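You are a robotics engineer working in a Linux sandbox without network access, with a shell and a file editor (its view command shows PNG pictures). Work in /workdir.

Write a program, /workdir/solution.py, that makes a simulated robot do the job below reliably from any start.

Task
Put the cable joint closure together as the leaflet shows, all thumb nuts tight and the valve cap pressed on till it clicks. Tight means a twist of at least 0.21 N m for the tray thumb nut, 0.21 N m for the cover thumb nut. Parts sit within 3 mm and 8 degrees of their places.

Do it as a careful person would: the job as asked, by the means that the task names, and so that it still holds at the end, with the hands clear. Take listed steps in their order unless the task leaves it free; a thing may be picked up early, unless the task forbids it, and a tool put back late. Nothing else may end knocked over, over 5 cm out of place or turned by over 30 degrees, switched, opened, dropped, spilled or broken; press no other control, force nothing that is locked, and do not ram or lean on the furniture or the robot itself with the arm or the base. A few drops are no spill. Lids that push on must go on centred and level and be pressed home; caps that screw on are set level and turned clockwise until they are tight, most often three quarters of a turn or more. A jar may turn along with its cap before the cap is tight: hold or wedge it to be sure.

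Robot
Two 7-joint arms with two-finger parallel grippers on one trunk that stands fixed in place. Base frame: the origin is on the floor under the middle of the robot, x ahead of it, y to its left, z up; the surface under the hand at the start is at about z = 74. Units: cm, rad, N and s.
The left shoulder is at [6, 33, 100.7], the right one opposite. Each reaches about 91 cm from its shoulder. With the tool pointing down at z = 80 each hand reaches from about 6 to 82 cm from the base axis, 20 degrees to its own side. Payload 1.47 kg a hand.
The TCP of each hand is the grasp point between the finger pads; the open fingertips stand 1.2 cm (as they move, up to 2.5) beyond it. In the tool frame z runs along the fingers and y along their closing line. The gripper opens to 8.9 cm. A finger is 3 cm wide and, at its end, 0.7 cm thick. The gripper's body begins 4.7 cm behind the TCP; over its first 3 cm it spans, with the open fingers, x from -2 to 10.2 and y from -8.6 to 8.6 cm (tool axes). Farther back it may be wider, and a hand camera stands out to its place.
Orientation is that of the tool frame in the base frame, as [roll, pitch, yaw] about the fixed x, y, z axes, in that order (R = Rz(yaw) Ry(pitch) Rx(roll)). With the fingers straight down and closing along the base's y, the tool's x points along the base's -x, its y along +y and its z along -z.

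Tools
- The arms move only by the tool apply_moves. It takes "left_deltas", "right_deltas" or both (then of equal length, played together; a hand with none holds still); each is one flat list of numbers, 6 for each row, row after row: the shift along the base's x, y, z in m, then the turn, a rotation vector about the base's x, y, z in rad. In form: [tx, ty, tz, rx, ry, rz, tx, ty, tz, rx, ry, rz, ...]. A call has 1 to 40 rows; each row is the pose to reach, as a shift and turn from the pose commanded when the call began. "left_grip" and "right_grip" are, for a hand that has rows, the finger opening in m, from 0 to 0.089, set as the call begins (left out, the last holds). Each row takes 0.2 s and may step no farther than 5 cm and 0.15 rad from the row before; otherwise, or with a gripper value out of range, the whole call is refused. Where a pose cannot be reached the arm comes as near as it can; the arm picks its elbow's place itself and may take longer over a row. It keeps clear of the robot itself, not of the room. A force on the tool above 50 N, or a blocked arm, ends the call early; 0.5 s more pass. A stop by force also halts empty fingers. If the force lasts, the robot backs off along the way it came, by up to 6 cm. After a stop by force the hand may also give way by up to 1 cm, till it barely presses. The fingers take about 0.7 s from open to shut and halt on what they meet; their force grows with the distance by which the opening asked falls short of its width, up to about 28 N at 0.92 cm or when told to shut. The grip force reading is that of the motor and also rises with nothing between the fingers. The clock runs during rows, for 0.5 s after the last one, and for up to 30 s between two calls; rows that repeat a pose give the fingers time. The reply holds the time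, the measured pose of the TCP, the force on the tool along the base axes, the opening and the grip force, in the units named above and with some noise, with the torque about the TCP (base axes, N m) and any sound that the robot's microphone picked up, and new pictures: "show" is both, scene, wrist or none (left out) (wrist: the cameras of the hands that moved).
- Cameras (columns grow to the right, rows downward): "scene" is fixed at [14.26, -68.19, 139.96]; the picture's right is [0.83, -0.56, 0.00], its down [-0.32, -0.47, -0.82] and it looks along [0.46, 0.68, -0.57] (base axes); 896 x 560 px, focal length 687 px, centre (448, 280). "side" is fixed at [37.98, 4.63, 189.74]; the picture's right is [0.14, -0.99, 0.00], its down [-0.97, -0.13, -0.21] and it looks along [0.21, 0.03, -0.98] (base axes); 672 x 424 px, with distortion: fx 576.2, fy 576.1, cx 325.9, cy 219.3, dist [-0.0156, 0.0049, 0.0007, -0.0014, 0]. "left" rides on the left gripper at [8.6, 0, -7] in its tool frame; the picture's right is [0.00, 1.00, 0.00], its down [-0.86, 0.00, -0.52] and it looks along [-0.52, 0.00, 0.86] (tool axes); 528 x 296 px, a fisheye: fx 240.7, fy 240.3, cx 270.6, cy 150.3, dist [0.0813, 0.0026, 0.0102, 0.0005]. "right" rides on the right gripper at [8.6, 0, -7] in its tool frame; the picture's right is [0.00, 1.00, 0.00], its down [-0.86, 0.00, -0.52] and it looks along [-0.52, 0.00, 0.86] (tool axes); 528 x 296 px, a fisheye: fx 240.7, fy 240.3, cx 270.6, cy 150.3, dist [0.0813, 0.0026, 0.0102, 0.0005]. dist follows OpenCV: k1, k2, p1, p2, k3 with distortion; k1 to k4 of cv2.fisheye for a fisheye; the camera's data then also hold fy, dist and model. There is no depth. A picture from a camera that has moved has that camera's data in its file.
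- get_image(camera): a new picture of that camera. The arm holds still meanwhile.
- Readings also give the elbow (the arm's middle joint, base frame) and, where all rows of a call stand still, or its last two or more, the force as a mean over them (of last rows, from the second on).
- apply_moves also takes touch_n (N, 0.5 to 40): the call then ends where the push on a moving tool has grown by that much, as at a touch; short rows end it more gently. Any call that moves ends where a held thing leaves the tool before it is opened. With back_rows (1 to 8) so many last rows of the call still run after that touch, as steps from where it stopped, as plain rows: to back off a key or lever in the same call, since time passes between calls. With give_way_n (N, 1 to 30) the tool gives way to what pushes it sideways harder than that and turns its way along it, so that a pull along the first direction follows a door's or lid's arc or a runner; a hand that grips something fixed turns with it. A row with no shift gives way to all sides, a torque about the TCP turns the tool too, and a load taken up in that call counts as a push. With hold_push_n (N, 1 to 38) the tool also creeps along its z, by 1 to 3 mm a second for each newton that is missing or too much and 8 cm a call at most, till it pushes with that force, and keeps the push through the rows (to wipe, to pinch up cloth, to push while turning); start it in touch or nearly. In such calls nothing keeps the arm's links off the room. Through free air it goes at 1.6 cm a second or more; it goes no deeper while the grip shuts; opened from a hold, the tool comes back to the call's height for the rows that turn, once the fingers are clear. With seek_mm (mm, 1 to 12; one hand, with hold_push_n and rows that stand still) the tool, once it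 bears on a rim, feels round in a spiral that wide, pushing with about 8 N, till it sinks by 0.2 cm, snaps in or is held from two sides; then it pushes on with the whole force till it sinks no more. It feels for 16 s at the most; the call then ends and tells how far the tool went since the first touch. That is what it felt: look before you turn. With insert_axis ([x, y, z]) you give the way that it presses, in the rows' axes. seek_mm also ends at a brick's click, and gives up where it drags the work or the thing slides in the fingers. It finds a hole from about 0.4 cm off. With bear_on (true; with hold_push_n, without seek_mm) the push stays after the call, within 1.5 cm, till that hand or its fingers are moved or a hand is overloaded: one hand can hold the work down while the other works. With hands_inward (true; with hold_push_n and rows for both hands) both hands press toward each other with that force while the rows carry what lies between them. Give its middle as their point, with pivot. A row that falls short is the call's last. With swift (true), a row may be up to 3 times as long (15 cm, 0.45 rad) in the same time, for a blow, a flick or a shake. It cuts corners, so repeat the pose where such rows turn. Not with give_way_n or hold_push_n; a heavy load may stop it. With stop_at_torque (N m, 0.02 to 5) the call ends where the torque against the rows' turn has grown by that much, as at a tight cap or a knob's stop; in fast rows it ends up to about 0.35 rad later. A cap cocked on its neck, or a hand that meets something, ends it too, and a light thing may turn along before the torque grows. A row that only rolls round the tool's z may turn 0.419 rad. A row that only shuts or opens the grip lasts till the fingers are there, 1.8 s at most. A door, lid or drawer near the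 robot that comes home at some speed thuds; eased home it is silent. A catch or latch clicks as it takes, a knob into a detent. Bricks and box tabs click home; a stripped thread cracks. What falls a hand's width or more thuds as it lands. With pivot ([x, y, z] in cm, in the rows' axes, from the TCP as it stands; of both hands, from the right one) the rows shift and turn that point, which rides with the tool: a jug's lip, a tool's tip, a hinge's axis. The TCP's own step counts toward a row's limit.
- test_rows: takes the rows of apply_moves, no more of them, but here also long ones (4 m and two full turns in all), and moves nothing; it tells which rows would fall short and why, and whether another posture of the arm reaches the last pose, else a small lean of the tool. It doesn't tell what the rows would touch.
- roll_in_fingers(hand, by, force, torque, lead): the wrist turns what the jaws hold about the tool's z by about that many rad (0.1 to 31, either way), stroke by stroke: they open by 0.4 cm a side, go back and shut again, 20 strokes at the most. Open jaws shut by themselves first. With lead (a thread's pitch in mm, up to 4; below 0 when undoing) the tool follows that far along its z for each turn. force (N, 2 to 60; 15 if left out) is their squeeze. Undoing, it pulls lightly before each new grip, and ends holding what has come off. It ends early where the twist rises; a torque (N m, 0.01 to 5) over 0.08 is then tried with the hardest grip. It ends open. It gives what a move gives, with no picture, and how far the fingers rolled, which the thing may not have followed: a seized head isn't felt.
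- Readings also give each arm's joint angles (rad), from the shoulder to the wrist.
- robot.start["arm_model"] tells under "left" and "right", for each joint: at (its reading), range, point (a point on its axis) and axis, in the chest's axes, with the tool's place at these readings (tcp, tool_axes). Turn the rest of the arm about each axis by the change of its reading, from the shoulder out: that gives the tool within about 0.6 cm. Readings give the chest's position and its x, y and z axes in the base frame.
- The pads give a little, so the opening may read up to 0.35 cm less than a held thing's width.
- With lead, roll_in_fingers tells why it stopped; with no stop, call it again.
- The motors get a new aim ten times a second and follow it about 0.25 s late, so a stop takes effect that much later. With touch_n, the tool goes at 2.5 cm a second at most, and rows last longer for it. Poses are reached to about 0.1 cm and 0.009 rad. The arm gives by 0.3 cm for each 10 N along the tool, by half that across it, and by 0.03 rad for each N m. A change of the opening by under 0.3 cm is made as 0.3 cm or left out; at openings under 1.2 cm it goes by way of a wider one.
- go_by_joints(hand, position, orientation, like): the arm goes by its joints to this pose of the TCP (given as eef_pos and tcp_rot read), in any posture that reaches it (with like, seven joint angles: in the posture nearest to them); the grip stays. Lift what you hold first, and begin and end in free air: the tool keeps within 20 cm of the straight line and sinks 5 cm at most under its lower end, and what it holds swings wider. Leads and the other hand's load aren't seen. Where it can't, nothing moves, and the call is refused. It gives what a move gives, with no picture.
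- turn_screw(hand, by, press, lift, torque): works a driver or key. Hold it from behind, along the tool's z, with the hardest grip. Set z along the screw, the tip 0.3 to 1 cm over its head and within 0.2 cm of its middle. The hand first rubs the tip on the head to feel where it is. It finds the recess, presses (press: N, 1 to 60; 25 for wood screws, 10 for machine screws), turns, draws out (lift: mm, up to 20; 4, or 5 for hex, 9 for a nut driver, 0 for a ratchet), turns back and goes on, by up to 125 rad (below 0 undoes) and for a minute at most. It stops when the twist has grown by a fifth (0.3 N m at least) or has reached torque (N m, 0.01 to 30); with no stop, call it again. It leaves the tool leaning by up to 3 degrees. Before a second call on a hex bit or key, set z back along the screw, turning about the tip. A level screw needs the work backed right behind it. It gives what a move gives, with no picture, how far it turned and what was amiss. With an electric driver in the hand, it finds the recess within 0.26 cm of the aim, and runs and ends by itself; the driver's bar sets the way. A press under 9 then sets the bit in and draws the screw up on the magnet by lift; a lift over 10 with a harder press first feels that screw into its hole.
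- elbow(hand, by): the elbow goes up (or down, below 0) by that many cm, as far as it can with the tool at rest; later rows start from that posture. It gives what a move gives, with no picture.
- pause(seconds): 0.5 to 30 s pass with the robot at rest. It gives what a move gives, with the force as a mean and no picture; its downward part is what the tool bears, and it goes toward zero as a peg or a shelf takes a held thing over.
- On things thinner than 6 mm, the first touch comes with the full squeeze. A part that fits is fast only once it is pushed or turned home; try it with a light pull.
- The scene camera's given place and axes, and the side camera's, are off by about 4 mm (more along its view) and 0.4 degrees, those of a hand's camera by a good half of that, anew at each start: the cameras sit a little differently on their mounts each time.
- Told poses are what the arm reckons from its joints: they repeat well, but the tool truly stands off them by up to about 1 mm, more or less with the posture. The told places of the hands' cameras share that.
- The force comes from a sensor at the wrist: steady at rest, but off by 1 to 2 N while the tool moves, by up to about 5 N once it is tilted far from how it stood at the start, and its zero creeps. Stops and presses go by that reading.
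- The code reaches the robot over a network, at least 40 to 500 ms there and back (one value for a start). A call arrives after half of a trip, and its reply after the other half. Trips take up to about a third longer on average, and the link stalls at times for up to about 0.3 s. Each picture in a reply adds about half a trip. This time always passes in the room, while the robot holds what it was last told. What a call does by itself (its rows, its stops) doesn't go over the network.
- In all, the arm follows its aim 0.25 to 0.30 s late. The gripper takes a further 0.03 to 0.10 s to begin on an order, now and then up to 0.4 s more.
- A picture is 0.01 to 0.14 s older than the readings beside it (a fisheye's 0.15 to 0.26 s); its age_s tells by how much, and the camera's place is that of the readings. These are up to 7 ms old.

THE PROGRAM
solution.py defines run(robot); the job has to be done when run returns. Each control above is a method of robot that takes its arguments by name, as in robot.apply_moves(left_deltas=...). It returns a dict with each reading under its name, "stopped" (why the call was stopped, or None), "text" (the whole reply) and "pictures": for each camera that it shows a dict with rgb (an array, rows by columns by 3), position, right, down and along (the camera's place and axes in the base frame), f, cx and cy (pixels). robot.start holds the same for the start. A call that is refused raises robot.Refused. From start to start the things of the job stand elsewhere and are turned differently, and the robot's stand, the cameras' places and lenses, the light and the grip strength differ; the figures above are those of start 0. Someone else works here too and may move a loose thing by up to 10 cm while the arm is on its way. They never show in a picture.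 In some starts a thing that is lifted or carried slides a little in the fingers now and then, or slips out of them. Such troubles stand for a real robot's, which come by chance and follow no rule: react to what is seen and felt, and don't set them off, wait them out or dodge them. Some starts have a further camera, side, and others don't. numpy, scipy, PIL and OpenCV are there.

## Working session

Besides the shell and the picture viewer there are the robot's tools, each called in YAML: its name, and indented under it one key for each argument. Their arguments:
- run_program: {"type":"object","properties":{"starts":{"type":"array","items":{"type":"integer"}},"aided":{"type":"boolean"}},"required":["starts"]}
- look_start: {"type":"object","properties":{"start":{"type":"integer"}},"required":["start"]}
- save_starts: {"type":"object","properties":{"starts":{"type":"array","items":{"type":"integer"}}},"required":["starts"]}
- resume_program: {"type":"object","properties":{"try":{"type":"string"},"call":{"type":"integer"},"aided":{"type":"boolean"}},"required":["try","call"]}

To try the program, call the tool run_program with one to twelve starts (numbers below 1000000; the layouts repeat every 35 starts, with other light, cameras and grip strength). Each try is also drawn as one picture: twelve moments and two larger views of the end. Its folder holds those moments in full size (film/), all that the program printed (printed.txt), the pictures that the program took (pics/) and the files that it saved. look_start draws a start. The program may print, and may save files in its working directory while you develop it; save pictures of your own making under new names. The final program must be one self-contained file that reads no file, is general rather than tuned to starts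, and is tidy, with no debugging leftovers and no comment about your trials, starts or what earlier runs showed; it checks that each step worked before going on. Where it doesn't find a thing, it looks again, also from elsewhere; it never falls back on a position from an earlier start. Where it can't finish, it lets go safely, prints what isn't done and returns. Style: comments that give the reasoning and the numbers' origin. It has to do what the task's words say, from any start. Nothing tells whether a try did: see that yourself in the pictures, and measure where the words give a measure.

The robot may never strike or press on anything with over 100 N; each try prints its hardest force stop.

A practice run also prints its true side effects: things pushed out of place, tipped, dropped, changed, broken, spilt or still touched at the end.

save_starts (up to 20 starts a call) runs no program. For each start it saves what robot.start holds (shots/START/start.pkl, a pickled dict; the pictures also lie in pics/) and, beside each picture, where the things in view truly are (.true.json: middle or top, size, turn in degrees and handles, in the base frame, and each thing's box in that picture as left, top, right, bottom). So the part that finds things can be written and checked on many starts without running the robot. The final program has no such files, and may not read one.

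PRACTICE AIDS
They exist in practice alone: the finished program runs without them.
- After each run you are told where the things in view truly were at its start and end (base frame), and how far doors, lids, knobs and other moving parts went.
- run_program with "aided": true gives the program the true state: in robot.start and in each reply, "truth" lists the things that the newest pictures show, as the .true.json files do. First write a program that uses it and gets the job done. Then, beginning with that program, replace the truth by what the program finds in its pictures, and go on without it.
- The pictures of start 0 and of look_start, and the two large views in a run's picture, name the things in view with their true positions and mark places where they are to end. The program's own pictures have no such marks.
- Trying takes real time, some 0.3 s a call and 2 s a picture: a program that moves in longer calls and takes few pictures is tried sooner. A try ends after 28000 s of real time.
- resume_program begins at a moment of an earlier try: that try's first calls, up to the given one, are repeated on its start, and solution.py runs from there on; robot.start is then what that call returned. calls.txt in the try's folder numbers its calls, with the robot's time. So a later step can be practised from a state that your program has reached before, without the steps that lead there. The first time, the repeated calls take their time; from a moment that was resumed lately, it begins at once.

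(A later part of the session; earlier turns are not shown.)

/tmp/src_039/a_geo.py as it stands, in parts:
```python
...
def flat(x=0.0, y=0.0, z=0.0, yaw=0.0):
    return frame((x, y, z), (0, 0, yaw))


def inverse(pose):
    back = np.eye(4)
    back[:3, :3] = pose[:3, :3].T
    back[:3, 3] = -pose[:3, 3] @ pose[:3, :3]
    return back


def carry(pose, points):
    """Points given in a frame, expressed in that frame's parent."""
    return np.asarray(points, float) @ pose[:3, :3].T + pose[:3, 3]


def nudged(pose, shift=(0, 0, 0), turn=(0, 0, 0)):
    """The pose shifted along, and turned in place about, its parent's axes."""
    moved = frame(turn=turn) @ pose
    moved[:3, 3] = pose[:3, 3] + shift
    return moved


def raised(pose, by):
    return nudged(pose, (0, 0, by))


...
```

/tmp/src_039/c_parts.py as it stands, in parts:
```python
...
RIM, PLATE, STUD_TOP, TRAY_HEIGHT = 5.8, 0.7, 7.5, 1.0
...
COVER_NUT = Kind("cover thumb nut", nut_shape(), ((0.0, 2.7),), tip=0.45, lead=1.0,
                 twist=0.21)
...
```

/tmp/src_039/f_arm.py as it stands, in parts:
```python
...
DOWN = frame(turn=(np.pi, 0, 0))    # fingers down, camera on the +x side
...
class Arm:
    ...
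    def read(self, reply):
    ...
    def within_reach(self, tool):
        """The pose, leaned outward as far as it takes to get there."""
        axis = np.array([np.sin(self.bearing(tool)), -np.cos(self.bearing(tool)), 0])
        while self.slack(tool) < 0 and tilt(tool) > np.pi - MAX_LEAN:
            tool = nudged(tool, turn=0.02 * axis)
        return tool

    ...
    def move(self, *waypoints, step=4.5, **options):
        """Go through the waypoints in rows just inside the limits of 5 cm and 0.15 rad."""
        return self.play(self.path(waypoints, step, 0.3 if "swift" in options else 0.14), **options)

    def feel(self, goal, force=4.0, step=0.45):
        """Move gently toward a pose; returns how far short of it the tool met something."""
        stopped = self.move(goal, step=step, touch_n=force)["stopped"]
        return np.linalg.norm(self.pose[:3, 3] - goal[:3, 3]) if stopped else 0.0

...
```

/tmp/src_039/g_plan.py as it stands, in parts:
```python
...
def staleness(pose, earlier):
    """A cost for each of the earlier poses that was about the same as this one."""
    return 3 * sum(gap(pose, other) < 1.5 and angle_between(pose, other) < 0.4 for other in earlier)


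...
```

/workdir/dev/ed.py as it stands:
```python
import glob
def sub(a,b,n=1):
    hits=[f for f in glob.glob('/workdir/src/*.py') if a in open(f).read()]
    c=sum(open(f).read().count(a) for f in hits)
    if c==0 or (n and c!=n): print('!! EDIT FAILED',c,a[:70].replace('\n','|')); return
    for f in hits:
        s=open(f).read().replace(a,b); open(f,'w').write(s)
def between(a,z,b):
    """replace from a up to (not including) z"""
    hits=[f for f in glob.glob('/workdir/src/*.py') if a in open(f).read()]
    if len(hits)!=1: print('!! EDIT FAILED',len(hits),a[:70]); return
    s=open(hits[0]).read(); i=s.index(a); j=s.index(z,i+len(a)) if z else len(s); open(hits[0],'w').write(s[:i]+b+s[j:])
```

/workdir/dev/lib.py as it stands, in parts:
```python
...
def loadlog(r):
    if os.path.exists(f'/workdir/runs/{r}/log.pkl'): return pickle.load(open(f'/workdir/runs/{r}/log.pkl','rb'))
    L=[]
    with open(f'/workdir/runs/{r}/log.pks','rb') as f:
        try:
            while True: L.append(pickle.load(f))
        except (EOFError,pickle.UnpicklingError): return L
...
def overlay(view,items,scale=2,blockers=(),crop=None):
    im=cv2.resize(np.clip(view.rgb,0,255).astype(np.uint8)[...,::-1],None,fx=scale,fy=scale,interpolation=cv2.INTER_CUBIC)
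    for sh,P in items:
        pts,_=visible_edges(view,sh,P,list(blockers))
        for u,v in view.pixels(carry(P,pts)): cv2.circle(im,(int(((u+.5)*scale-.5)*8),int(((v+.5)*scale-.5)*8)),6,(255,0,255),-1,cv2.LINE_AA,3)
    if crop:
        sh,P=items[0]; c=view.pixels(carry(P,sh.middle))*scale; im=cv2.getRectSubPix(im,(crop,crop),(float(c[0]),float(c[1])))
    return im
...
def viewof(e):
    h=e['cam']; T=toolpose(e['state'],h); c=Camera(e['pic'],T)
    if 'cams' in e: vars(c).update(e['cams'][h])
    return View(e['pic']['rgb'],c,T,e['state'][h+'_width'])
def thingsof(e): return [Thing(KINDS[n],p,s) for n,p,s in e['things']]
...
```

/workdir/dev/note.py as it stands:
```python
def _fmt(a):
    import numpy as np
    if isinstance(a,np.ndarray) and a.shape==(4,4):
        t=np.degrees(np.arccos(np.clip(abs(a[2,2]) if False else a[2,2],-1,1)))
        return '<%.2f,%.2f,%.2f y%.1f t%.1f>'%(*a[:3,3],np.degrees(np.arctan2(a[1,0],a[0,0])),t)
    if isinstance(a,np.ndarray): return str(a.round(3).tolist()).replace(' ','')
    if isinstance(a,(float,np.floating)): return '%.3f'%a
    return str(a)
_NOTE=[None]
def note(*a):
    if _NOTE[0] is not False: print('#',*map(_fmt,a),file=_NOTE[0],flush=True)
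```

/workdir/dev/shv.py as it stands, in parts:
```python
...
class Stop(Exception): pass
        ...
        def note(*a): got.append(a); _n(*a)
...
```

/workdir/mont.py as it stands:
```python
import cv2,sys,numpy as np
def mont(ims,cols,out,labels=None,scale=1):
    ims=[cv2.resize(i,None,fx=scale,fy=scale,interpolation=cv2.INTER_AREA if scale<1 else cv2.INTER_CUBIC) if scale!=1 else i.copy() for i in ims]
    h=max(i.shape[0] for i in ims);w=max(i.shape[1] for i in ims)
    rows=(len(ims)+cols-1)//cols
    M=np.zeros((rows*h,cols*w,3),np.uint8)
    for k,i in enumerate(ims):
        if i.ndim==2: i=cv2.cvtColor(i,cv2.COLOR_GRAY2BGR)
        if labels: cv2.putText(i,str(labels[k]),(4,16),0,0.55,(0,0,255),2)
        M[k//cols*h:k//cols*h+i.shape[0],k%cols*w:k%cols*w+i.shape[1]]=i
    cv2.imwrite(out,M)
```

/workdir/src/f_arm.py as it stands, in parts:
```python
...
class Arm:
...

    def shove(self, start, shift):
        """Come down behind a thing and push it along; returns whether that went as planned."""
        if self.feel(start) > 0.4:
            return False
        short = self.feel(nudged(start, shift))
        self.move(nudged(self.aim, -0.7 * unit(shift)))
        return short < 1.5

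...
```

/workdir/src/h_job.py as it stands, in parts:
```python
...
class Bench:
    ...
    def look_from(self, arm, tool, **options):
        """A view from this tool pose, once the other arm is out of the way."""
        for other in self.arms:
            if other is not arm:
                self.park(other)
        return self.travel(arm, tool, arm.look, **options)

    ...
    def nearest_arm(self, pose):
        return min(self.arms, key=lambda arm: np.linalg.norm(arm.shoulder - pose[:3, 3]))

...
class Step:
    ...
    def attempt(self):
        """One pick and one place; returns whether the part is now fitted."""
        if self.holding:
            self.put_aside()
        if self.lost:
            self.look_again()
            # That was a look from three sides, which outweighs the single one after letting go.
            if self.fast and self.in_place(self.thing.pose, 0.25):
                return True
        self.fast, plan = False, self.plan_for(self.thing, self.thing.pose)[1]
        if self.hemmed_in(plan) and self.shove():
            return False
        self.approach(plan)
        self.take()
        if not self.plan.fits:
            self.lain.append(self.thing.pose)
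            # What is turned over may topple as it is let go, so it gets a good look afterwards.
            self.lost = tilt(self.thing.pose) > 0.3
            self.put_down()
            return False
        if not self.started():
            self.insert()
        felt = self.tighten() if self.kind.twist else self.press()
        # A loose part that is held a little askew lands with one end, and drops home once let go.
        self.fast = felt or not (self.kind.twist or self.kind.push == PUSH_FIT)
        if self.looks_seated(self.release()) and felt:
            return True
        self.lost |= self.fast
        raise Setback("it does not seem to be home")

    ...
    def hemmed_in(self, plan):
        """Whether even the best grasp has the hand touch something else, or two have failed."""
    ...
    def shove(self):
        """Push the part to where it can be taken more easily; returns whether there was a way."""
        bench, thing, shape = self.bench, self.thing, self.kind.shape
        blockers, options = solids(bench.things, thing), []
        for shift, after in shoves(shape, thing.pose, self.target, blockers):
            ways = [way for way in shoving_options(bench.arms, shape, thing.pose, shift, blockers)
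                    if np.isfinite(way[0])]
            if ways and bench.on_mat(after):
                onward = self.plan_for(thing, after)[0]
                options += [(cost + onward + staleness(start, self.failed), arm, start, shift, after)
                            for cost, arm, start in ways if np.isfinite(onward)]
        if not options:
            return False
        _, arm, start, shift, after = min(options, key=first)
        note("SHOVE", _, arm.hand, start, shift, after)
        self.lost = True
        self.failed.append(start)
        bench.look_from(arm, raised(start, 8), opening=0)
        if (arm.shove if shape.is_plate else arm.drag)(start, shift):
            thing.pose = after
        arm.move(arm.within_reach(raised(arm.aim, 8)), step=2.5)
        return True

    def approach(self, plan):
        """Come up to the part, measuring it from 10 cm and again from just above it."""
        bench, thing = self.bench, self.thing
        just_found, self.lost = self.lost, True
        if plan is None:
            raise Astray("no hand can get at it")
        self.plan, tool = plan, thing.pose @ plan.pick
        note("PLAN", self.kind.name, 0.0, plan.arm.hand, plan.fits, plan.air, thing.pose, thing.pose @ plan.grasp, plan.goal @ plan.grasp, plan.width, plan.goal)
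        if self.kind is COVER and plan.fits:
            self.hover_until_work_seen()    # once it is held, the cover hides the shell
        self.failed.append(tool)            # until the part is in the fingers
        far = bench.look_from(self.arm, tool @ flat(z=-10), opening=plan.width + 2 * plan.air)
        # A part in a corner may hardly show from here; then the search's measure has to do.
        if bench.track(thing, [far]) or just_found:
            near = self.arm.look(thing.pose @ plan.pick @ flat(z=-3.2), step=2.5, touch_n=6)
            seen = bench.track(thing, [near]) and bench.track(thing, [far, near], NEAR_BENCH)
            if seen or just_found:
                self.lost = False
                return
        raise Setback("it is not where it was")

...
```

```bash
cd /workdir && grep -n "def gripper_shape" -B8 -A18 src/c_parts.py; cat dev/drop3.py | head -40; cat dev/mkresume.py dev/resume.py | head -60; cat build.py
```

```text
216-    return [(thing.kind.shape, thing.pose) for thing in things if thing not in but]
217-
218-
219-def finger_length(opening):
220-    """TCP to fingertips.  They swing on 5.5 cm links: 1.2 cm when open, 2.5 cm at most."""
221-    return np.sqrt(5.5 ** 2 - (opening / 2 - 0.9) ** 2) - 3.0
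222-
223-
224:def gripper_shape(opening):
225-    """The hand in the tool's frame: the task's figures, and the fingers' steps from pictures."""
226-    shape, tip, inner = Shape(), finger_length(opening), opening / 2
227-    for side in (-1, 1):
228-        for thick, start, end in ((0.7, 0, 0.8), (1.35, 0.8, 4.5), (2.3, 4.5, 5.1),
229-                                  (3.3, 5.1, 7.5)):
230-            shape.block(both(1.5), (side * inner, side * (inner + thick)), (tip - start, tip - end))
231-    shape.block(both(2.0), both(max(6.0, inner + 4.2)), (-4.7, -7.7))
232-    shape.block(both(4.0), both(6.5), (-7.7, -30))
233-    return shape
234-
235-
# practice only: turn trays over, and let the tray nut fall into the shell
_rng=np.random.default_rng(START)
STEPS[:]=STEPS[4:12]
_play=Arm.play; _did=set()
def _pl(self,rows,opening=None,anchored=False,**o):
    st=_STEP[0]
    if self.holding and o.get('swift') and st is not None and st.plan.fits and st.kind is TRAY_NUT and TRAY_NUT not in _did:
        _did.add(TRAY_NUT)
        _play(self,rows,swift=True)
        self.move(self.within_reach(nudged(self.aim,st.bench.shell.pose[:3,:3]@(_rng.uniform(-4,4),_rng.choice([-3.6,3.6]),0),(0.3,0.3,0))))
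        note('SETBACK DROP',st.held)
        self.grip(st.plan.width+1.2); self.grip(0)
        raise Slipped
    return _play(self,rows,opening,anchored,**o)
Arm.play=_pl
def _tight(self):
    self.arm.screw(self.arm.wound+WRIST_RANGE,step=0.3,hold_push_n=4); return True
Step.tighten=_tight
_seated=Step.looks_seated
Step.looks_seated=lambda self,view: _seated(self,view) or bool(self.kind.twist and not self.lost and np.linalg.norm((self.thing.pose-self.target)[:3,3])<0.8)
_per=Step.persevere
def _pe(self):
    if self.kind in (BLUE_TRAY,ORANGE_TRAY,GREEN_TRAY,BROWN_TRAY)[START%2::2] and self.kind not in _did:
        _did.add(self.kind); self.thing.pose=rolled(self.kind.shape,self.thing.pose,2)
    try: _per(self); note('SETBACK RESULT ok',type(self).__name__,self.kind.name)
    except Setback as s: note('SETBACK RESULT FAILED',self.kind.name,s); raise
Step.persevere=_pe
_print=print
def print(*a,**k):
    if 'file' in k: _print(*a,**k)
# mkresume.py RUN CALL [NSTEPS]: writes dev/resume.py, which carries on from that call with the part lost
exec(open('/workdir/dev/lib.py').read())
import base64,zlib
r,c=sys.argv[1],int(sys.argv[2]); n=int(sys.argv[3]) if sys.argv[3:] else 1
with open(glob.glob(f'/workdir/runs/{r}')[0]+'/log.pks','rb') as f:
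    pics={}; s0=None
    while (e:=pickle.load(f))['call']<=c:
        if e['call']==0:
            s0=e['state']; pics[e['cam']]={k:v for k,v in e['pic'].items() if k!='rgb'}
J=lambda x: x.tolist() if isinstance(x,np.ndarray) else float(x)
blob=json.dumps(dict(s0=s0,pics=pics,cams=e['cams'],things=e['things'],clutter=e['clutter'].astype(float),kind=e['kind']),default=J)
open('/workdir/dev/resume.py','w').write('''
import base64 as _b,zlib as _z,json as _j
_S=_j.loads(_z.decompress(_b.b64decode(%r)))
_ai=Arm.__init__
def _a2(self,robot,hand):
    class R0: start={**_S['s0'],'pictures':_S['pics']}
    _ai(self,R0,hand); self.robot=robot
    self.read({**_S['s0'],**robot.start}); self.aim=self.pose
    vars(self.camera).update({k:np.array(v) for k,v in _S['cams'][hand].items()})
Arm.__init__=_a2
_K={k.name:k for k in list(globals().values()) if isinstance(k,Kind)}
def _sv(self):
    self.things=[Thing(_K[n],np.array(p),None if s is None else np.array(s)) for n,p,s in _S['things']]
    self.clutter=np.array(_S['clutter'])
Bench.survey=_sv
_done=sum(s is not None for n,p,s in _S['things'])-1
STEPS[:]=STEPS[_done:_done+%d]
_s2=Step.__init__
_firststep=[1]
def _s3(self,*a):
    _s2(self,*a); self.lost=bool(_firststep and _firststep.pop())
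Step.__init__=_s3
_cs=colour_share
def colour_share(points,colour,views,blockers): return _cs(points,colour,views,blockers) if views else np.zeros(len(points))
'''%(base64.b64encode(zlib.compress(blob.encode())).decode(),n))

import base64 as _b,zlib as _z,json as _j
_S=_j.loads(_z.decompress(_b.b64decode('eJzVndtyG0mOhl9FwWurIg9AHvpVeh0OtUzb2pElr0T3ISb63ReZVUmyip+627YmNtYXYxP8KyuBH0AiAc7Mv3fPbvfT1b93z4fHL1/27+3fD1/v799c7Q773w/2aXe4+7x/9/zTlZvcfz3c7z8c3u33H959eTTRzxKnHN5ceZ1Ctb+cTOrfLqjD7Zd3T48HQ8XJi6FsgTdX1+3DgNw+Phxubg/vPjw+3e4N2BHjPwbot6e7Z1vt8el/vr6MuXt/+PTTVZlKWSQf7h4+7p/Gym7yi/y/H+8eDlc3Dx/v9899texsa9duCr7Mf0d5cxUmJ/2T06beFH37GKakabxyf//L42+2gk7JVI8yFW/I6Kam3dPdx0/ndoq16x5kqg3ldKp6hJ0M1Y3TFeubsk+xHGF/Z6wZ9TfWWkDn5ppFYK/5i43BvDGt3TQ5pPnvxm2YfM39o6TSLKYhd4tJOGkwTGa2al9KnUrzmmDeY5jbT/vnw5XZ6+5w9/jQrGFb9jML3Wj2qiPs5ve+G9vOrJpzs93evpmf65/Hl014MoRJ377dvRmOvftpFu/OXXv3km8P3MLZDr17gFaM7S7YGLBzyv4C1TjbzaQN2TlpXQ8/vjlnbfd9fn40SWNtx55umJWr717y9SPwzHDo7Ufg3xvv0uH/CrY236XTH+136fa77/T7k3WGCcnzDbV2/d0Lvn8ENuff/Yj320o3T5/ffX58v7/vyb8R3f9xcxje4v1wF5+Hw2ieXcalo9f4OvtN1Lh4jqbaNTfbdUIaz04l2vfLP/o2bZ0gWvqCWqV2ISL7e2JqQq/V6ctIb68vbka6lF5Ys+3uS6O37y41q8R4ZqxLibcXmyhPzrQNZUotEVg8ZD3GQ6hT7tKYpto8wRytY2fNWNpSjJ9TjPYvc53J+f1uJvjE27UfTCZR34Q5iT8j2CedSfGxzg5ac4rzd6LdP0pZvnHqhmmLqrbvlkWDWWh5JqXlIUmLk/mTf/mNOz3f372fnfLDzf3z/s3VP/2rPWw5YSTckzWimbV/+fh4/+7o8dfdq+c95PGPs33lC78/7bWb8O2fIyrP/L0Hty5hHTSOAPdV5hAvQZYgz5qXMC9pCfSc9f+dw19fevxa5Prhd62+cxL8VEP3WPt7SWBNExnuHaduIYuCoj0YavxLeZlqnQ+Jvo45XnjJ8/0xr9UUYnfS3LLOKd/5spxiKZbus1lKWL7TBZta4jUCpSz+nTV2iSWs+UB0EmV5yI6/eR2VJdG5EIY/LYlxPrRe0//XB6dFgfyl/zdbXM8bOvp/k50hXt7yn3+2OPhyd/s8F/+3+4d9/9f5IeRDT1rX3rteJ9hRsJQ3I4Bs9erTvLo4d2Rl9/7xt3GOhe6gzari5xIkW8HUyb5/fPg4rxJKijMbMquVau3HyAf7Pqc6xXb6/W4fjMFert3+YR9s7f7h5uOxkou6jvBzhaxm0cXrWhQ3/eJKndmeujJiONenJ8xRtPTEqb5sdNGlwnLLCd6eGKoEMfWHKiGbnkMVr64r+eGPBdY+vLfaZilqio/La+d07F1Y0nLPPuMs3324e/60/2O/W1kl/LlUc5cmMT87FbneMlu6sMiZOS5sUY/Flvq8ZbWJjkl62KL+H9vCknqzxrMF7IU1rCDrzmpHcSvrfA1ml43DS2xKt3RE3l6ynx1YwlJvq0tbZw/zmetdnTE1zWdds4qlntm/m1Wibagend3Xk1U0xVZKHK3SK0VdTmqpiznGEemP9eHJOE837+9u7te2cao9MdzefH5eF4afH78u50dfMBbns+VUrcVVl3M8shtSO7IstnKcheYErsRo5YqW4p0Jy2Qlij3uvEW5hm7hlknsT7E8IGI2c3Lce04pWu2pkovlYxnBZbAiYlHoSghRZ0t6qfYaic6O5Vp8T6E9BYaSs+1Tgx0iUjUft1bthFTxkn3q1us6RM22vVKllXbXacoxZduaqVVy8TpWPV00TpXQh8fbm/vuS9LIj9WOevUxmsnsoIvtIBRbzlvJ7OKc4i35Hp566RBapstFzMPt1VpbOteW1Fz1tVUN0czazxt74HD7aYkH8/t1HCxx0eOke9bn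pdAxx5aY1WtQ06Q2Z7dbl70gOzsZYy3tW5OJTj5Hia2YFBOWTd20cQd73jhINQfbfZ5TaPcHM261tJ/tUtALzW70mr0ao0ab5rYD25MdwuYftrFQl4Jn9gfT2Duznnh3PMNcsvo1lRoNrMdEYEzaWa/2uDneHF/t4AtGraFCSj64URTYfmOr4Oxe5Y0KX+tpZ2aOtrUkc3XdVdDoS8rJbjvNpfNkLARLA2KObX/+sTfYtm2F5le1tB02b0hNZTO0ZYDqN86QW5HvvfoUvPlDK0abNxQr51WjubQV7foj3hBiY96ID42Q0GLTrGVlj5W+FgG+M2+yFCaLMm+RaF9ZVOnbniUOn+z+PNclO0u09y2Z/PzzErPerF5TzlXM1/uGOp+miBmy5LDYvKWSYOS6ZJwGkdR8XlvPwFi2XGhKOq+jAGx/1J5PVtXVuqjnW2SXZigxYS5DawuaaFFjG7arjPb7qVVY0d5iry9qJYeWY3qIPtmttphT1OhKXvwn2rPVsrW2/VqySUc9mguJhVNs96YcLYXb3cCb56i5WnnZI06X9lWX4ufTMXshXX310spNvrt9/HX/tJDQkqlPxWXzOl+WgDAfE9u4lU3mwLIcF2+u2s3LsnY0exlbluPSCBR6AFc2b7aUUVuYW6hYWEnNoEGWl1V40zvPXZFf7r/urw5PN390ZfpGLHzN4pYGxVmeyHMCb0xYQEmwdKAahkNYZGZTpljUGqHthtE8Kto5YqWseYpRlE45JlQLTqvzdOnk2LssEdjVSby9qPZzrB84rn1Olpytop37HWmyK7WaS9urslXC9ZRg+mlWY2xukkefy7fzsa/TquIi+eRPOfoWib1/VNKUgoWrs2PSIkPSPzDZY79/nozWSvbcNm28mUbmncNkxTKJfWO7sa/jsly2EDc6LXx8N8bRPoDerivH7qef7DvL+O1AVisMyg+4wJMVVefqmG9Zyuunt6XkPF/MgiUMy1LB6pGYJLfrSl9NrXCLTRS7meuizhY+56WLhWdtghWBpR+VqVUalvy+X5uPT/v9w5ocy1ehJdRizNcYdDi0b5nJfNpbaZWHOnlqqcbZAeuy6XQ6IS/R24WHOtK6ThYMRppl5OqjfL86TZEru/IuypRWn1iesENEW0T264Alb9fqGEvjGtzYRi7t9LQzxKoFI6Ffnvo9fQ3vS2yWPdekdSVrCc5qPdFAiug/UmR/83T4ZJo8/Os1z67cjhJnfpbquJv/8NHVWodWBZuwHU+2QX2ls0tab8SqoJbiQ4n+G84uK2a/4ezKL63cmbjf33y43x9Op5ftM1roWkYMTkfNH+18NUEolrSthB5Ola1esAMnezOmZaU6TLPGBzmZ4Hzp2av8Ysvmnma4UvX74+PW3Orp7v3H/Wt6VatUrbw2sV0cXsmtWoXZquNglb/lBcswr+dVlpNSaqeu3fO+wamuX9Orfrm/efiXValXz/ub1ytPy2TXsGqxaJWErRPTK7FhZaRVGy2DllasaHolMtJkNwyr4M2DbMs+fgsbPmKBGqZI8RGmF29D/0E+4mTP2/1EglV8fi48XyPnhmD3BbuIW71o+cIyhrweIUVbrrJrQ+tefwMhL/Bx/Z2E9CvD1eHT18+/WPpapV/Lgu2KpEmPnWbjxlJpthTZCpEw8q9dSi3KzWvbfc1uD+l4NuETl6v3VVpbyMr73C6dza4/kn9f1sp2KVaY1nRqjnkrM2IrQERCtrv1smgbUohtzypgX8KYpb2Av1x7KYnNNVNbpYbY1PsPKeXtUpTNzOXYerZKNppnhtYgsxvIqGrtqLQywkLANmvWz6cZAT1wufi8M53sWtWacVpLi6UfqIz/ygFL69y0gvbogFJSrGb+lLx5ThkOmEpvqqacWtFvDx61ogcuF5+5KlOyuI2ttrRbbN3myW8ukJmqdgERLW4kNDvMzaPE6HAtSx+LmtSG6bbDZHcQb2fp0f/wgYu1522ZC1vU2ZVB7cpr9egPEPXrzf2v+6vbmy8rbSxYrVSynHps9Kv5hLjse4+4HuurJEaRBUHwoq7l+aM69MDl4jNFIpY5s526lh+M0PRDNdov9/vXrgvsBMnmf76FVq2v1rdqB1Gw46baXdWiMZ2mkT98EEnr3doF0nwtb6+E33MQfe859PpsxEmz3SmdXW1SrfGVuGitvubAQWIKFoLyijVBS2FtRlLs+hG+gYqXirTvLQrO72KbV6XEb6rttwrfF4ytI317//Vw2D/1XnJz9tZmT+fPD6G0Ce5WGAnpCekAaYfHJTJlQiohhZABkFpXwtiH0Rs1F6EQMhLSE9IBcqPmIsyEVEIKIddqKhGnRJwScUrEKRGnRJwScUrEKRGnRFwijhJxlIijRBwl4igRR4k4SsRRIo4ScVSIo0Ic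FeKoEEeFOCrEUSGOCnFUiKNCHFXiqBJHlTiqxFEljipxVImjShxV4qgCR9EDR0MohIyE9IR0gFxrNISZkEpIIeRaowAcDaEQMhLSE9IBcqNRAI6GUAkphFxrJMSREEdCHAlxJMSREEdCHAlxJMSREEdKHClxpMSREkdKHClxpMSREkdKHClxlImjTBxl4igTR5k4ysRRJo4ycZSJo0wcFeKoEEeFOCrEUSGOCnFUiKNCHBXiqABH4oCjIRRCRkJ6QjpArjUawkxIJaQQcq2RB46GUAgZCekJ6QC50cgDR0OohBRCrjWKxFEkjiJxFImjSBxF4igSR5E4isRRJI6EOBLiSIgjIY6EOBLiSIgjIY6EOBLiKBFHiThKxFEijhJxlIijRBwl4igRR4k4ysRRJo4ycZSJo0wcZeIoE0eZOMrEUSaOKnFUiaNKHFXiqBJHlTiqxFEljipxVImjLhSSwcMCbxHYjsC+FRRUsISCyRRsq0CCZsDVc5w68MkhXL1lCCMhPSEdINcMDmEmpBJSCBkukUIyeFjgLQLbEdi3goIKllAwmYJtFUhYM7jIgMHkVjhqOCk1nJQaTkoNJ6WGk1LDSanhpNRwUmo4KTWcZqGQDB4WeIvAdgT2raCggiUUTKZgWwUSNqwGiMsu27BK/TWl/ppSf02pv6bUX1Pqryn115T6a0r9NaX+2iwUksHDAm8R2I7AvhUUVLCEgskUbKtAwobVCLEaIVapx6jUY1TqMSr1GJV6jEo9RqUeo1KPUanHqNRjnIVCMnhY4C0C2xHYt4KCCpZQMJmCbRVI2LCqEKsKsUp9VqU+q1KfVanPqtRnVeqzKvVZlfqsSn1WpT7rLBSSwcMCbxHYjsC+FRRUsISCyRRsq0DChtUEsZogVqnXrNRrVuo1K/WalXrNSr1mpV6zUq9Zqdes1GuehUIyeFjgLQLbEdi3goIKllAwmYJtFUjYsFogVgvEKvXblfrtSv12pX67Ur9dqd+u1G9X6rcr9duV+u2zUEgGDwu8RWA7AvtWUFDBEgomU7CtAgkbVivEar2M1UQzh0Qzh0Qzh0Qzh0Qzh0Qzh0Qzh0Qzh0Qzh0Qzh1koJIOHBd4isB2BfSsoqGAJBZMp2FaBhDWri6xe4jas0txlCIWQkZCekA6QG1Zp7jKESkghZLhECsngYYG3CGxHYN8KCipYQsFkCrZVIGHDariM1Vm2YVUoVoViVShWhWJVKFaFYlUoVoViVShWhWJVIFYFYlUgVgViVSBWBWJVIFYFYlUgVgViVSBWBWJVIFZp/jaEQshISE9IB8gNqzR/G0IlpBAyXCKFZPCwwFsEtiOwbwUFFSyhYDIF2yqQsGFVIVYVYpVmkEMohIyE9IR0gNywSjPIIVRCCiHDJVJIBg8LvEVgOwL7VlBQwRIKJlOwrQIJG1YzxGqGWKU57BAKISMhPSEdIDes0hx2CJWQQshwiRSSwcMCbxHYjsC+FRRUsISCyRRsq0DChtUCsVouYzXTLHoIhZCRkJ6QDpBrVocwE1IJKYQMl0ghGTws8BaB7QjsW0FBBUsomEzBtgokrFldZPUSt2GV5vFDKISMhPSEdIDcsErz+CFUQgoh1wzSPH4IhZCRkJ6QDpAbjWgeP4RKSCEkaSSZhGs1aXI/hGvdaXI/hJ6QDpAb3WlyP4RKSCFkAKRUQG4MsghJd1nrTr8GGEJERkJ6QjpAbqxEvwYYQiWkEDIAcmOlRG6TyG0W4Vp3+oVBpl8YZPqFQaZfGGT6hUGmXxhk+oVBpl8YZPqFQaZfGCxCdSDcmC6Tg2VyMPrVwhCurUS/WhhCT0gHyI2V6FcLQ6iEFEIGQM5Dw63QAXJjukpeV8HrCv1cYAhXphvCSEhPSAfItemGMBNSCSmEDIBcm24IHSDXphvClekKjd8Ljd8Ljd8Ljd8Ljd8Ljd8Ljd8Ljd8Ljd8Ljd8X4Ty/3AoDPL4xXQCvKzTOLjTOLjTOLjTOLjTOLjTOLjTOLjTOLjTOLjTOXoQbK0VysEgOFsnBaDxcaDxcaDxcaDxcaDxcaDxcaDxcaDxcaDxcaDy8CDe6z0JZb4mGqIWGqIWGqIWGqIWGqIWGqIWGqIWGqIWGqIWGqIUGiIUGiIUGiIUGiIUGiIUGiIUGiIUGiIUGiIUGiIWGZ4WGZ4WGZ4WGZ4WGZ4WGZ4WGZ4WGZ4WGZ4WGZ5UGR5UGR5UGR5UGR5UGR5UGR5UGR5UGR5UGR5UGR5WGJkMohIyE9IR0gNxoREOTIVRCCiHXGglxJMSREEdCHAlxJMSREEdCHAlxJMQRNcuHUAgZCekJ6QC50Yia5UOohBRCrjWiRvEQCiEjIT0hHSA3GlGjeAiVkELItUbUJB1CIWQkpCekA+RGI2qSDqESUghJGiUPyPV/uXcI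CyETISMJAzy+LniGMMPjQkYWMrKQkYWMHMnIkYwcyciRjBzByB6AHlb08GoPewygTACtA5gngB0DeHUAEgKwFd0lLgLVEXwiKuDAoSJ4XgQXFfBlAT4E+BCwvYDtFeysYFMFmyrYVMGmCWyawKbpZFMT7v5199D+L6/O/gdH//xf6lxIwg==')))
_ai=Arm.__init__
def _a2(self,robot,hand):
    class R0: start={**_S['s0'],'pictures':_S['pics']}
    _ai(self,R0,hand); self.robot=robot
    self.read({**_S['s0'],**robot.start}); self.aim=self.pose
    vars(self.camera).update({k:np.array(v) for k,v in _S['cams'][hand].items()})
Arm.__init__=_a2
_K={k.name:k for k in list(globals().values()) if isinstance(k,Kind)}
def _sv(self):
    self.things=[Thing(_K[n],np.array(p),None if s is None else np.array(s)) for n,p,s in _S['things']]
    self.clutter=np.array(_S['clutter'])
Bench.survey=_sv
_done=sum(s is not None for n,p,s in _S['things'])-1
STEPS[:]=STEPS[_done:_done+1]
_s2=Step.__init__
_firststep=[1]
def _s3(self,*a):
    _s2(self,*a); self.lost=bool(_firststep and _firststep.pop())
Step.__init__=_s3
_cs=colour_share
def colour_share(points,colour,views,blockers): return _cs(points,colour,views,blockers) if views else np.zeros(len(points))
import glob,sys,re
src=''.join(open(f).read() for f in sorted(glob.glob('/workdir/src/*.py')))
if sys.argv[1:]==['final']:
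    src=''.join(l for l in src.splitlines(True) if not l.lstrip().startswith('note('))
else:
    src+='\n'+''.join(open('/workdir/dev/'+f).read()+'\n' for f in ['note.py','spy.py']+sys.argv[1:])
compile(src,'solution.py','exec')
open('/workdir/solution.py','w').write(src)
```

```bash
cd /workdir && python3 - <<'EOF'
exec(open('/workdir/dev/ed.py').read())
between('''        if not options:
            return False
        _, arm, start, shift, after''','''    def approach(self, plan):''','''        if options:
            _, arm, start, shift, after = min(options, key=first)
            note("SHOVE", _, arm.hand, start, shift, after)
            if self.stroke(arm, arm.shove if shape.is_plate else arm.drag, start, shift):
                thing.pose = after
        return bool(options)

    def uncover(self):
        """If the part lies under the shell's flange, push the shell off it; returns whether so."""
        shell = self.bench.shell.pose
        x, y, z = carry(inverse(shell) @ self.thing.pose, self.kind.shape.middle)
        if abs(x) > 14 or z > 3 or not 5.3 < abs(y) < 9:
            return False
        # The fingers come down 0.7 cm beside the flange, and move the shell by 4 cm at the most.
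        start = shell @ flat(0, np.sign(y) * 10.2, RIM + 1.5, np.sign(shell[0, 1]) * np.pi / 2)
        arm, shift = self.bench.nearest_arm(start), shell[:3, 1] * (y - np.sign(y) * 10.8)
        note("UNCOVER", arm.hand, start, shift)
        self.stroke(arm, arm.shove, start @ DOWN, shift, force=20)
        return True

    def stroke(self, arm, go, start, shift, **options):
        """Do the arm's shove or drag from this pose; returns whether that went as planned."""
        self.lost = True
        self.failed.append(start)
        self.bench.look_from(arm, raised(start, 8), opening=0)
        as_planned = go(start, shift, **options)
        arm.move(arm.within_reach(raised(arm.aim, 8)), step=2.5)
        return as_planned

''')
sub("if self.hemmed_in(plan) and self.shove():","if self.hemmed_in(plan) and (self.shove() or self.uncover()):")
sub("    def shove(self, start, shift):","    def shove(self, start, shift, force=4.0):")
sub("short = self.feel(nudged(start, shift))","short = self.feel(nudged(start, shift), force)")
sub('''                options += [(cost + onward + staleness(start, self.failed), arm, start, shift, after)
                            for cost, arm, start in ways if np.isfinite(onward)]
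''','''                options += [(cost + onward + staleness(tool, self.failed), arm, tool, shift, after)
                            for cost, arm, tool in ways if np.isfinite(onward)]
''')
EOF
python3 dev/mkresume.py '039*600' 350 2 && python3 build.py resume.py && grep -n "^35[0-2]" runs/039_start600/calls.txt | cut -c1-150
```

```text
350:350 917.2 s apply_moves
351:351 920.2 s apply_moves
352:352 923.3 s apply_moves
```

resume_program:
  try: "039_start600"
  call: 349

```text
start 600: the program crashed; ended at 915 s after 0 calls; force stops 0; side effects: none; picture: runs/040_start600/film.png
truly, at the start (base frame, cm): closure shell middle [56.8, 14.2, 77.7], turned -91.0 degrees; cable seal middle [67.7, 41.0, 75.7], turned -142.0 degrees; blanking seal middle [38.8, 16.0, 75.7], turned 157.0 degrees; blanking seal middle [69.1, 15.2, 75.7], turned 46.0 degrees; cable seal middle [77.8, 28.4, 75.7], turned -170.0 degrees; desiccant cartridge middle [86.7, -33.5, 76.3], turned 108.0 degrees; earth link middle [67.9, -13.2, 76.0], turned -56.0 degrees; splice tray middle [39.0, 4.5, 74.5], turned -74.0 degrees; splice tray middle [59.5, -38.1, 74.5], turned -165.0 degrees; splice tray middle [54.6, -28.2, 74.5], turned -6.0 degrees; splice tray middle [31.5, -16.4, 74.5], turned -7.0 degrees; tray lid middle [71.8, -26.0, 75.2], turned 10.0 degrees; closure cover middle [42.6, 44.6, 76.1], turned -167.0 degrees; tray thumb nut middle [85.0, 38.5, 74.8], turned 64.0 degrees; cover thumb nut middle [41.7, 22.1, 74.8], turned -114.0 degrees; cover thumb nut middle [31.6, 22.7, 74.8], turned -47.0 degrees
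truly, at the end (base frame, cm): closure shell middle [56.6, 14.3, 77.7], turned -91.0 degrees; cable seal middle [54.6, 27.3, 78.1], turned -92.0 degrees; blanking seal middle [59.3, 27.2, 78.1], turned -91.0 degrees; blanking seal middle [54.0, 1.3, 78.1], turned 88.0 degrees; cable seal middle [58.6, 1.2, 78.1], turned 89.0 degrees; desiccant cartridge middle [56.9, 24.0, 77.1], turned 76.0 degrees; earth link middle [56.4, 4.5, 76.8], turned -92.0 degrees; splice tray middle [56.7, 14.2, 75.7], turned -91.0 degrees; splice tray middle [56.7, 14.3, 76.7], turned -92.0 degrees; splice tray middle [56.7, 14.3, 77.7], turned 88.0 degrees; splice tray middle [56.7, 14.2, 78.7], turned -92.0 degrees; tray lid middle [56.7, 14.3, 79.4], turned 89.0 degrees; closure cover middle [56.7, 14.2, 81.9], turned 88.0 degrees; tray thumb nut middle [56.6, 14.3, 80.4], turned 33.0 degrees; cover thumb nut middle [49.8, 5.4, 81.3], turned -88.0 degrees; cover thumb nut middle [64.0, 22.6, 74.8], turned -161.0 degrees
KeyError: 'rgb'
```

```bash
cd /workdir && sed -i "s/'pictures':_S\['pics'\]}/'pictures':{h:{**p,'rgb':np.ones((2,2,3))} for h,p in _S['pics'].items()}}/" dev/mkresume.py && grep -n "cams" dev/spy.py | cut -c1-250 && python3 dev/mkresume.py '039*600' 350 2 && python3 build.py resume.py
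```

```text
10:            if b: extra=dict(cams={a.hand:dict(vars(a.camera)) for a in b.arms},things=[(t.kind.name,t.pose,t.seat) for t in b.things],clutter=b.clutter.astype('f2'))
```

resume_program:
  try: "039_start600"
  call: 349

```text
start 600: the program ran to its end; ended at 1024 s after 19 calls; force stops 0; side effects: none; picture: runs/041_start600/film.png
truly, at the start (base frame, cm): closure shell middle [56.8, 14.2, 77.7], turned -91.0 degrees; cable seal middle [67.7, 41.0, 75.7], turned -142.0 degrees; blanking seal middle [38.8, 16.0, 75.7], turned 157.0 degrees; blanking seal middle [69.1, 15.2, 75.7], turned 46.0 degrees; cable seal middle [77.8, 28.4, 75.7], turned -170.0 degrees; desiccant cartridge middle [86.7, -33.5, 76.3], turned 108.0 degrees; earth link middle [67.9, -13.2, 76.0], turned -56.0 degrees; splice tray middle [39.0, 4.5, 74.5], turned -74.0 degrees; splice tray middle [59.5, -38.1, 74.5], turned -165.0 degrees; splice tray middle [54.6, -28.2, 74.5], turned -6.0 degrees; splice tray middle [31.5, -16.4, 74.5], turned -7.0 degrees; tray lid middle [71.8, -26.0, 75.2], turned 10.0 degrees; closure cover middle [42.6, 44.6, 76.1], turned -167.0 degrees; tray thumb nut middle [85.0, 38.5, 74.8], turned 64.0 degrees; cover thumb nut middle [41.7, 22.1, 74.8], turned -114.0 degrees; cover thumb nut middle [31.6, 22.7, 74.8], turned -47.0 degrees
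truly, at the end (base frame, cm): closure shell middle [56.6, 14.3, 77.7], turned -91.0 degrees; cable seal middle [54.6, 27.3, 78.1], turned -92.0 degrees; blanking seal middle [59.3, 27.2, 78.1], turned -91.0 degrees; closure cover middle [56.7, 14.2, 81.9], turned 88.0 degrees; cover thumb nut middle [49.8, 5.4, 81.3], turned -88.0 degrees; cover thumb nut middle [63.0, 5.1, 81.3], turned -177.0 degrees; cover thumb nut middle [50.3, 23.4, 81.3], turned 52.0 degrees; valve cap middle [60.7, -6.3, 74.9], turned -148.0 degrees; wire spool middle [49.5, -49.0, 74.8], turned -80.0 degrees; brown mailer left inner wall middle [34.4, -54.5, 74.1], turned to -0.0 degrees (shut 90.0, open 0.0); brown mailer left wall top middle [34.4, -58.1, 74.1], turned to -0.0 degrees (shut 90.0, open 0.0); brown mailer left back ear middle [42.8, -63.2, 74.1], turned to 0.0 degrees (shut 90.0, open 0.0); brown mailer left outer wall middle [34.4, -61.8, 74.1], turned to -0.0 degrees (shut 90.0, open 0.0); brown mailer left lid wing middle [51.2, -63.8, 74.1], turned to 0.0 degrees (shut 90.0, open 0.0); brown mailer left front ear middle [26.0, -63.2, 74.1], turned to -0.0 degrees (shut 90.0, open 0.0); brown mailer back wall middle [42.9, -74.0, 74.1], turned to -0.0 degrees (shut 90.0, open 0.0)
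truly, parts that move: brown mailer left inner wall turns from 90 (shut) to 0 (open) degrees: -0 at the start, -0 to -0 on the way, -0 at the end; brown mailer left wall top turns from 90 (shut) to 0 (open) degrees: -0 at the start, -0 to -0 on the way, -0 at the end; brown mailer left back ear turns from 90 (shut) to 0 (open) degrees: 0 at the start, 0 to 0 on the way, 0 at the end; brown mailer left outer wall turns from 90 (shut) to 0 (open) degrees: -0 at the start, -0 to -0 on the way, -0 at the end; brown mailer left lid wing turns from 90 (shut) to 0 (open) degrees: 0 at the start, 0 to 0 on the way, 0 at the end; brown mailer left front ear turns from 90 (shut) to 0 (open) degrees: -0 at the start, -0 to -0 on the way, -0 at the end; brown mailer back wall turns from 90 (shut) to 0 (open) degrees: -0 at the start, -0 to -0 on the way, -0 at the end
cover thumb nut: no hand can get at it
cover thumb nut: no hand can get at it
cover thumb nut: no hand can get at it
Stopped: the cover thumb nut would not go to its place.
Not fitted: cover thumb nut, valve cap.
```

```bash
cd /workdir && grep -v "cand" runs/041_start600/trace.txt | cut -c1-170 | head -40; cat > /tmp/g7.py <<'EOF'
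exec(open('/workdir/dev/lib.py').read())
L=loadlog('041_start600'); ims=[]
for e in L:
    if e['cam']=='left' and 0<e['call']<=8 and len(ims)<4:
        v=viewof(e); S=thingsof(e); ims.append(overlay(v,[(COVER_NUT.shape,flat(64.0,22.6,74))],1,[]))
cv2.imwrite('/tmp/o.png',np.vstack([np.hstack(ims[:2]),np.hstack(ims[2:4])]))
EOF
python3 /tmp/g7.py
```

```text
1 t=917.8 swift=True left_grip=0.089 left=6x[0.07,-0.01,3.3,-0.0,0.0,0.58] -> p=[63.51,23.09,87.34] F=[0.8,0.2,0.4] Tz=0.0 w=8.88 g=0.1 q=[-0.0,0.5,0.2,1.7,-0.1,1.0,-2.0]
    pic 0 left
2 t=920.7 swift=True left_grip=0.089 left=11x[0.01,0.01,0.0,0.0,-0.0,2.1] -> p=[63.55,23.1,87.4] F=[0.9,0.1,0.4] Tz=0.0 w=8.88 g=0.2 q=[0.3,0.5,-0.1,1.7,0.1,1.0,-0.0]
    pic 1 left
3 t=923.7 swift=True left_grip=0.089 left=12x[0.0,0.01,-0.02,0.0,-0.0,2.1] -> p=[63.54,23.16,87.37] F=[0.9,0.2,0.4] Tz=0.0 w=8.88 g=0.1 q=[0.6,0.5,-0.5,1.7,0.3,1.0,1.9]
    pic 2 left
# close 0.128 <64.47,22.44,80.11 y178.5 t64.2>
4 t=931.6 swift=True left_grip=0.089 left=12x[-16.41,-7.86,5.31,0.43,-0.3,-1.89] -> p=[47.11,15.27,92.65] F=[1.5,-0.4,0.3] Tz=0.02 w=8.88 g=0.1 q=[0.7,-0.2,-0.3,2.6,-0.6,
    pic 3 left
5 t=934.1 swift=True left_grip=0.089 left=9x[24.01,0.0,0.0,0.0,0.0,0.0] -> p=[71.1,15.27,92.6] F=[1.4,-0.2,0.4] Tz=0.01 w=8.88 g=0.1 q=[0.6,0.5,-0.3,1.7,0.0,0.5,0.3]
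    pic 4 left
6 t=936.2 swift=True left_grip=0.089 left=7x[0.01,16.0,0.02,0.0,0.0,0.0] -> p=[71.19,31.28,92.66] F=[1.4,-0.3,0.5] Tz=0.03 w=8.88 g=0.2 q=[0.2,0.4,-0.2,1.8,0.1,0.5,-0.1]
    pic 5 left
7 t=938.6 swift=True left_grip=0.089 left=9x[-24.01,-0.0,-0.0,0.0,0.0,-0.0] -> p=[47.18,31.25,92.62] F=[1.5,-0.4,0.5] Tz=0.02 w=8.88 g=0.2 q=[0.2,-0.4,-0.2,2.7,-0.3,0.4,0
    pic 6 left
8 t=967.5 swift=True left_grip=0.089 left=14x[16.81,-8.48,-9.49,0.51,0.24,-2.23] -> p=[63.96,22.77,83.18] F=[0.9,0.5,0.4] Tz=0.0 w=8.88 g=0.1 q=[0.4,0.6,-0.2,1.7,0.1,0.9,
    pic 7 left
9 t=970.6 swift=True left_grip=0.089 left=12x[0.0,0.01,-0.01,-0.0,0.0,2.1] -> p=[63.95,22.79,83.17] F=[1.0,0.4,0.5] Tz=-0.01 w=8.88 g=0.0 q=[0.6,0.6,-0.6,1.7,0.4,0.9,-0.2
    pic 8 left
10 t=971.7 elbow hand=left by=30 -> p=[63.92,22.78,83.16] F=[1.0,0.3,0.5] Tz=0.0 w=8.88 g=0.1 q=[0.5,0.6,-0.4,1.7,0.3,0.9,-0.2] !! left hand out of reach, approached as f
11 t=974.7 swift=True left_grip=0.089 left=12x[0.05,0.01,3.0,-0.0,-0.0,2.1] -> p=[63.98,22.82,86.12] F=[0.9,0.4,0.4] Tz=0.0 w=8.88 g=0.2 q=[0.8,0.6,-0.7,1.7,0.5,1.0,1.8]
    pic 9 left
# close 0.787 <64.02,22.79,74.00 y-2.5 t0.0>
# found again cover thumb nut <64.02,22.79,74.00 y-2.5 t0.0>
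# SETBACK cover thumb nut no hand can get at it
12 t=987.6 elbow hand=left by=30 -> p=[63.97,22.8,86.17] F=[1.0,0.5,0.5] Tz=-0.01 w=8.88 g=0.0 q=[0.5,0.5,-0.4,1.7,0.2,1.0,2.0] !! left hand out of reach, approached as f
13 t=991.8 swift=True left_grip=0.089 left=18x[0.05,-0.01,-3.01,-0.0,0.0,2.08] -> p=[64.01,22.8,83.21] F=[1.0,0.3,0.6] Tz=0.0 w=8.88 g=0.1 q=[-0.1,0.6,0.3,1.7,-0.2,0.9,-2
    pic 10 left
14 t=994.9 swift=True left_grip=0.089 left=12x[0.0,-0.0,-0.02,0.0,0.0,2.1] -> p=[64.07,22.81,83.14] F=[0.9,0.3,0.5] Tz=0.0 w=8.88 g=0.2 q=[0.2,0.5,-0.0,1.7,0.0,0.9,-0.0]
    pic 11 left
15 t=998.0 swift=True left_grip=0.089 left=12x[-0.01,-0.01,3.01,0.0,0.0,2.1] -> p=[64.03,22.78,86.14] F=[1.2,0.3,0.6] Tz=0.0 w=8.88 g=0.1 q=[0.4,0.5,-0.3,1.7,0.2,1.0,2.0]
    pic 12 left
# close 0.776 <64.31,22.72,74.40 y-15.1 t8.1>
# found again cover thumb nut <64.31,22.72,74.40 y-15.1 t8.1>
# SETBACK cover thumb nut no hand can get at it
16 t=1010.7 swift=True left_grip=0.089 left=19x[0.18,-0.04,-2.62,0.0,0.0,2.08] -> p=[64.19,22.72,83.59] F=[1.2,0.6,0.5] Tz=0.01 w=8.88 g=0.1 q=[-0.1,0.6,0.3,1.7,-0.2,0.9,
    pic 13 left
17 t=1013.7 swift=True left_grip=0.089 left=11x[0.0,0.01,-0.02,-0.0,-0.0,2.1] -> p=[64.22,22.79,83.49] F=[1.0,0.7,0.5] Tz=0.01 w=8.88 g=0.1 q=[0.2,0.5,0.0,1.7,-0.0,0.9,0.
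    pic 14 left
18 t=1016.8 swift=True left_grip=0.089 left=12x[-0.01,-0.01,2.01,0.0,0.0,2.1] -> p=[64.14,22.82,85.5] F=[1.0,0.5,0.5] Tz=0.0 w=8.88 g=0.1 q=[0.4,0.5,-0.3,1.7,0.2,1.0,2.0]
```

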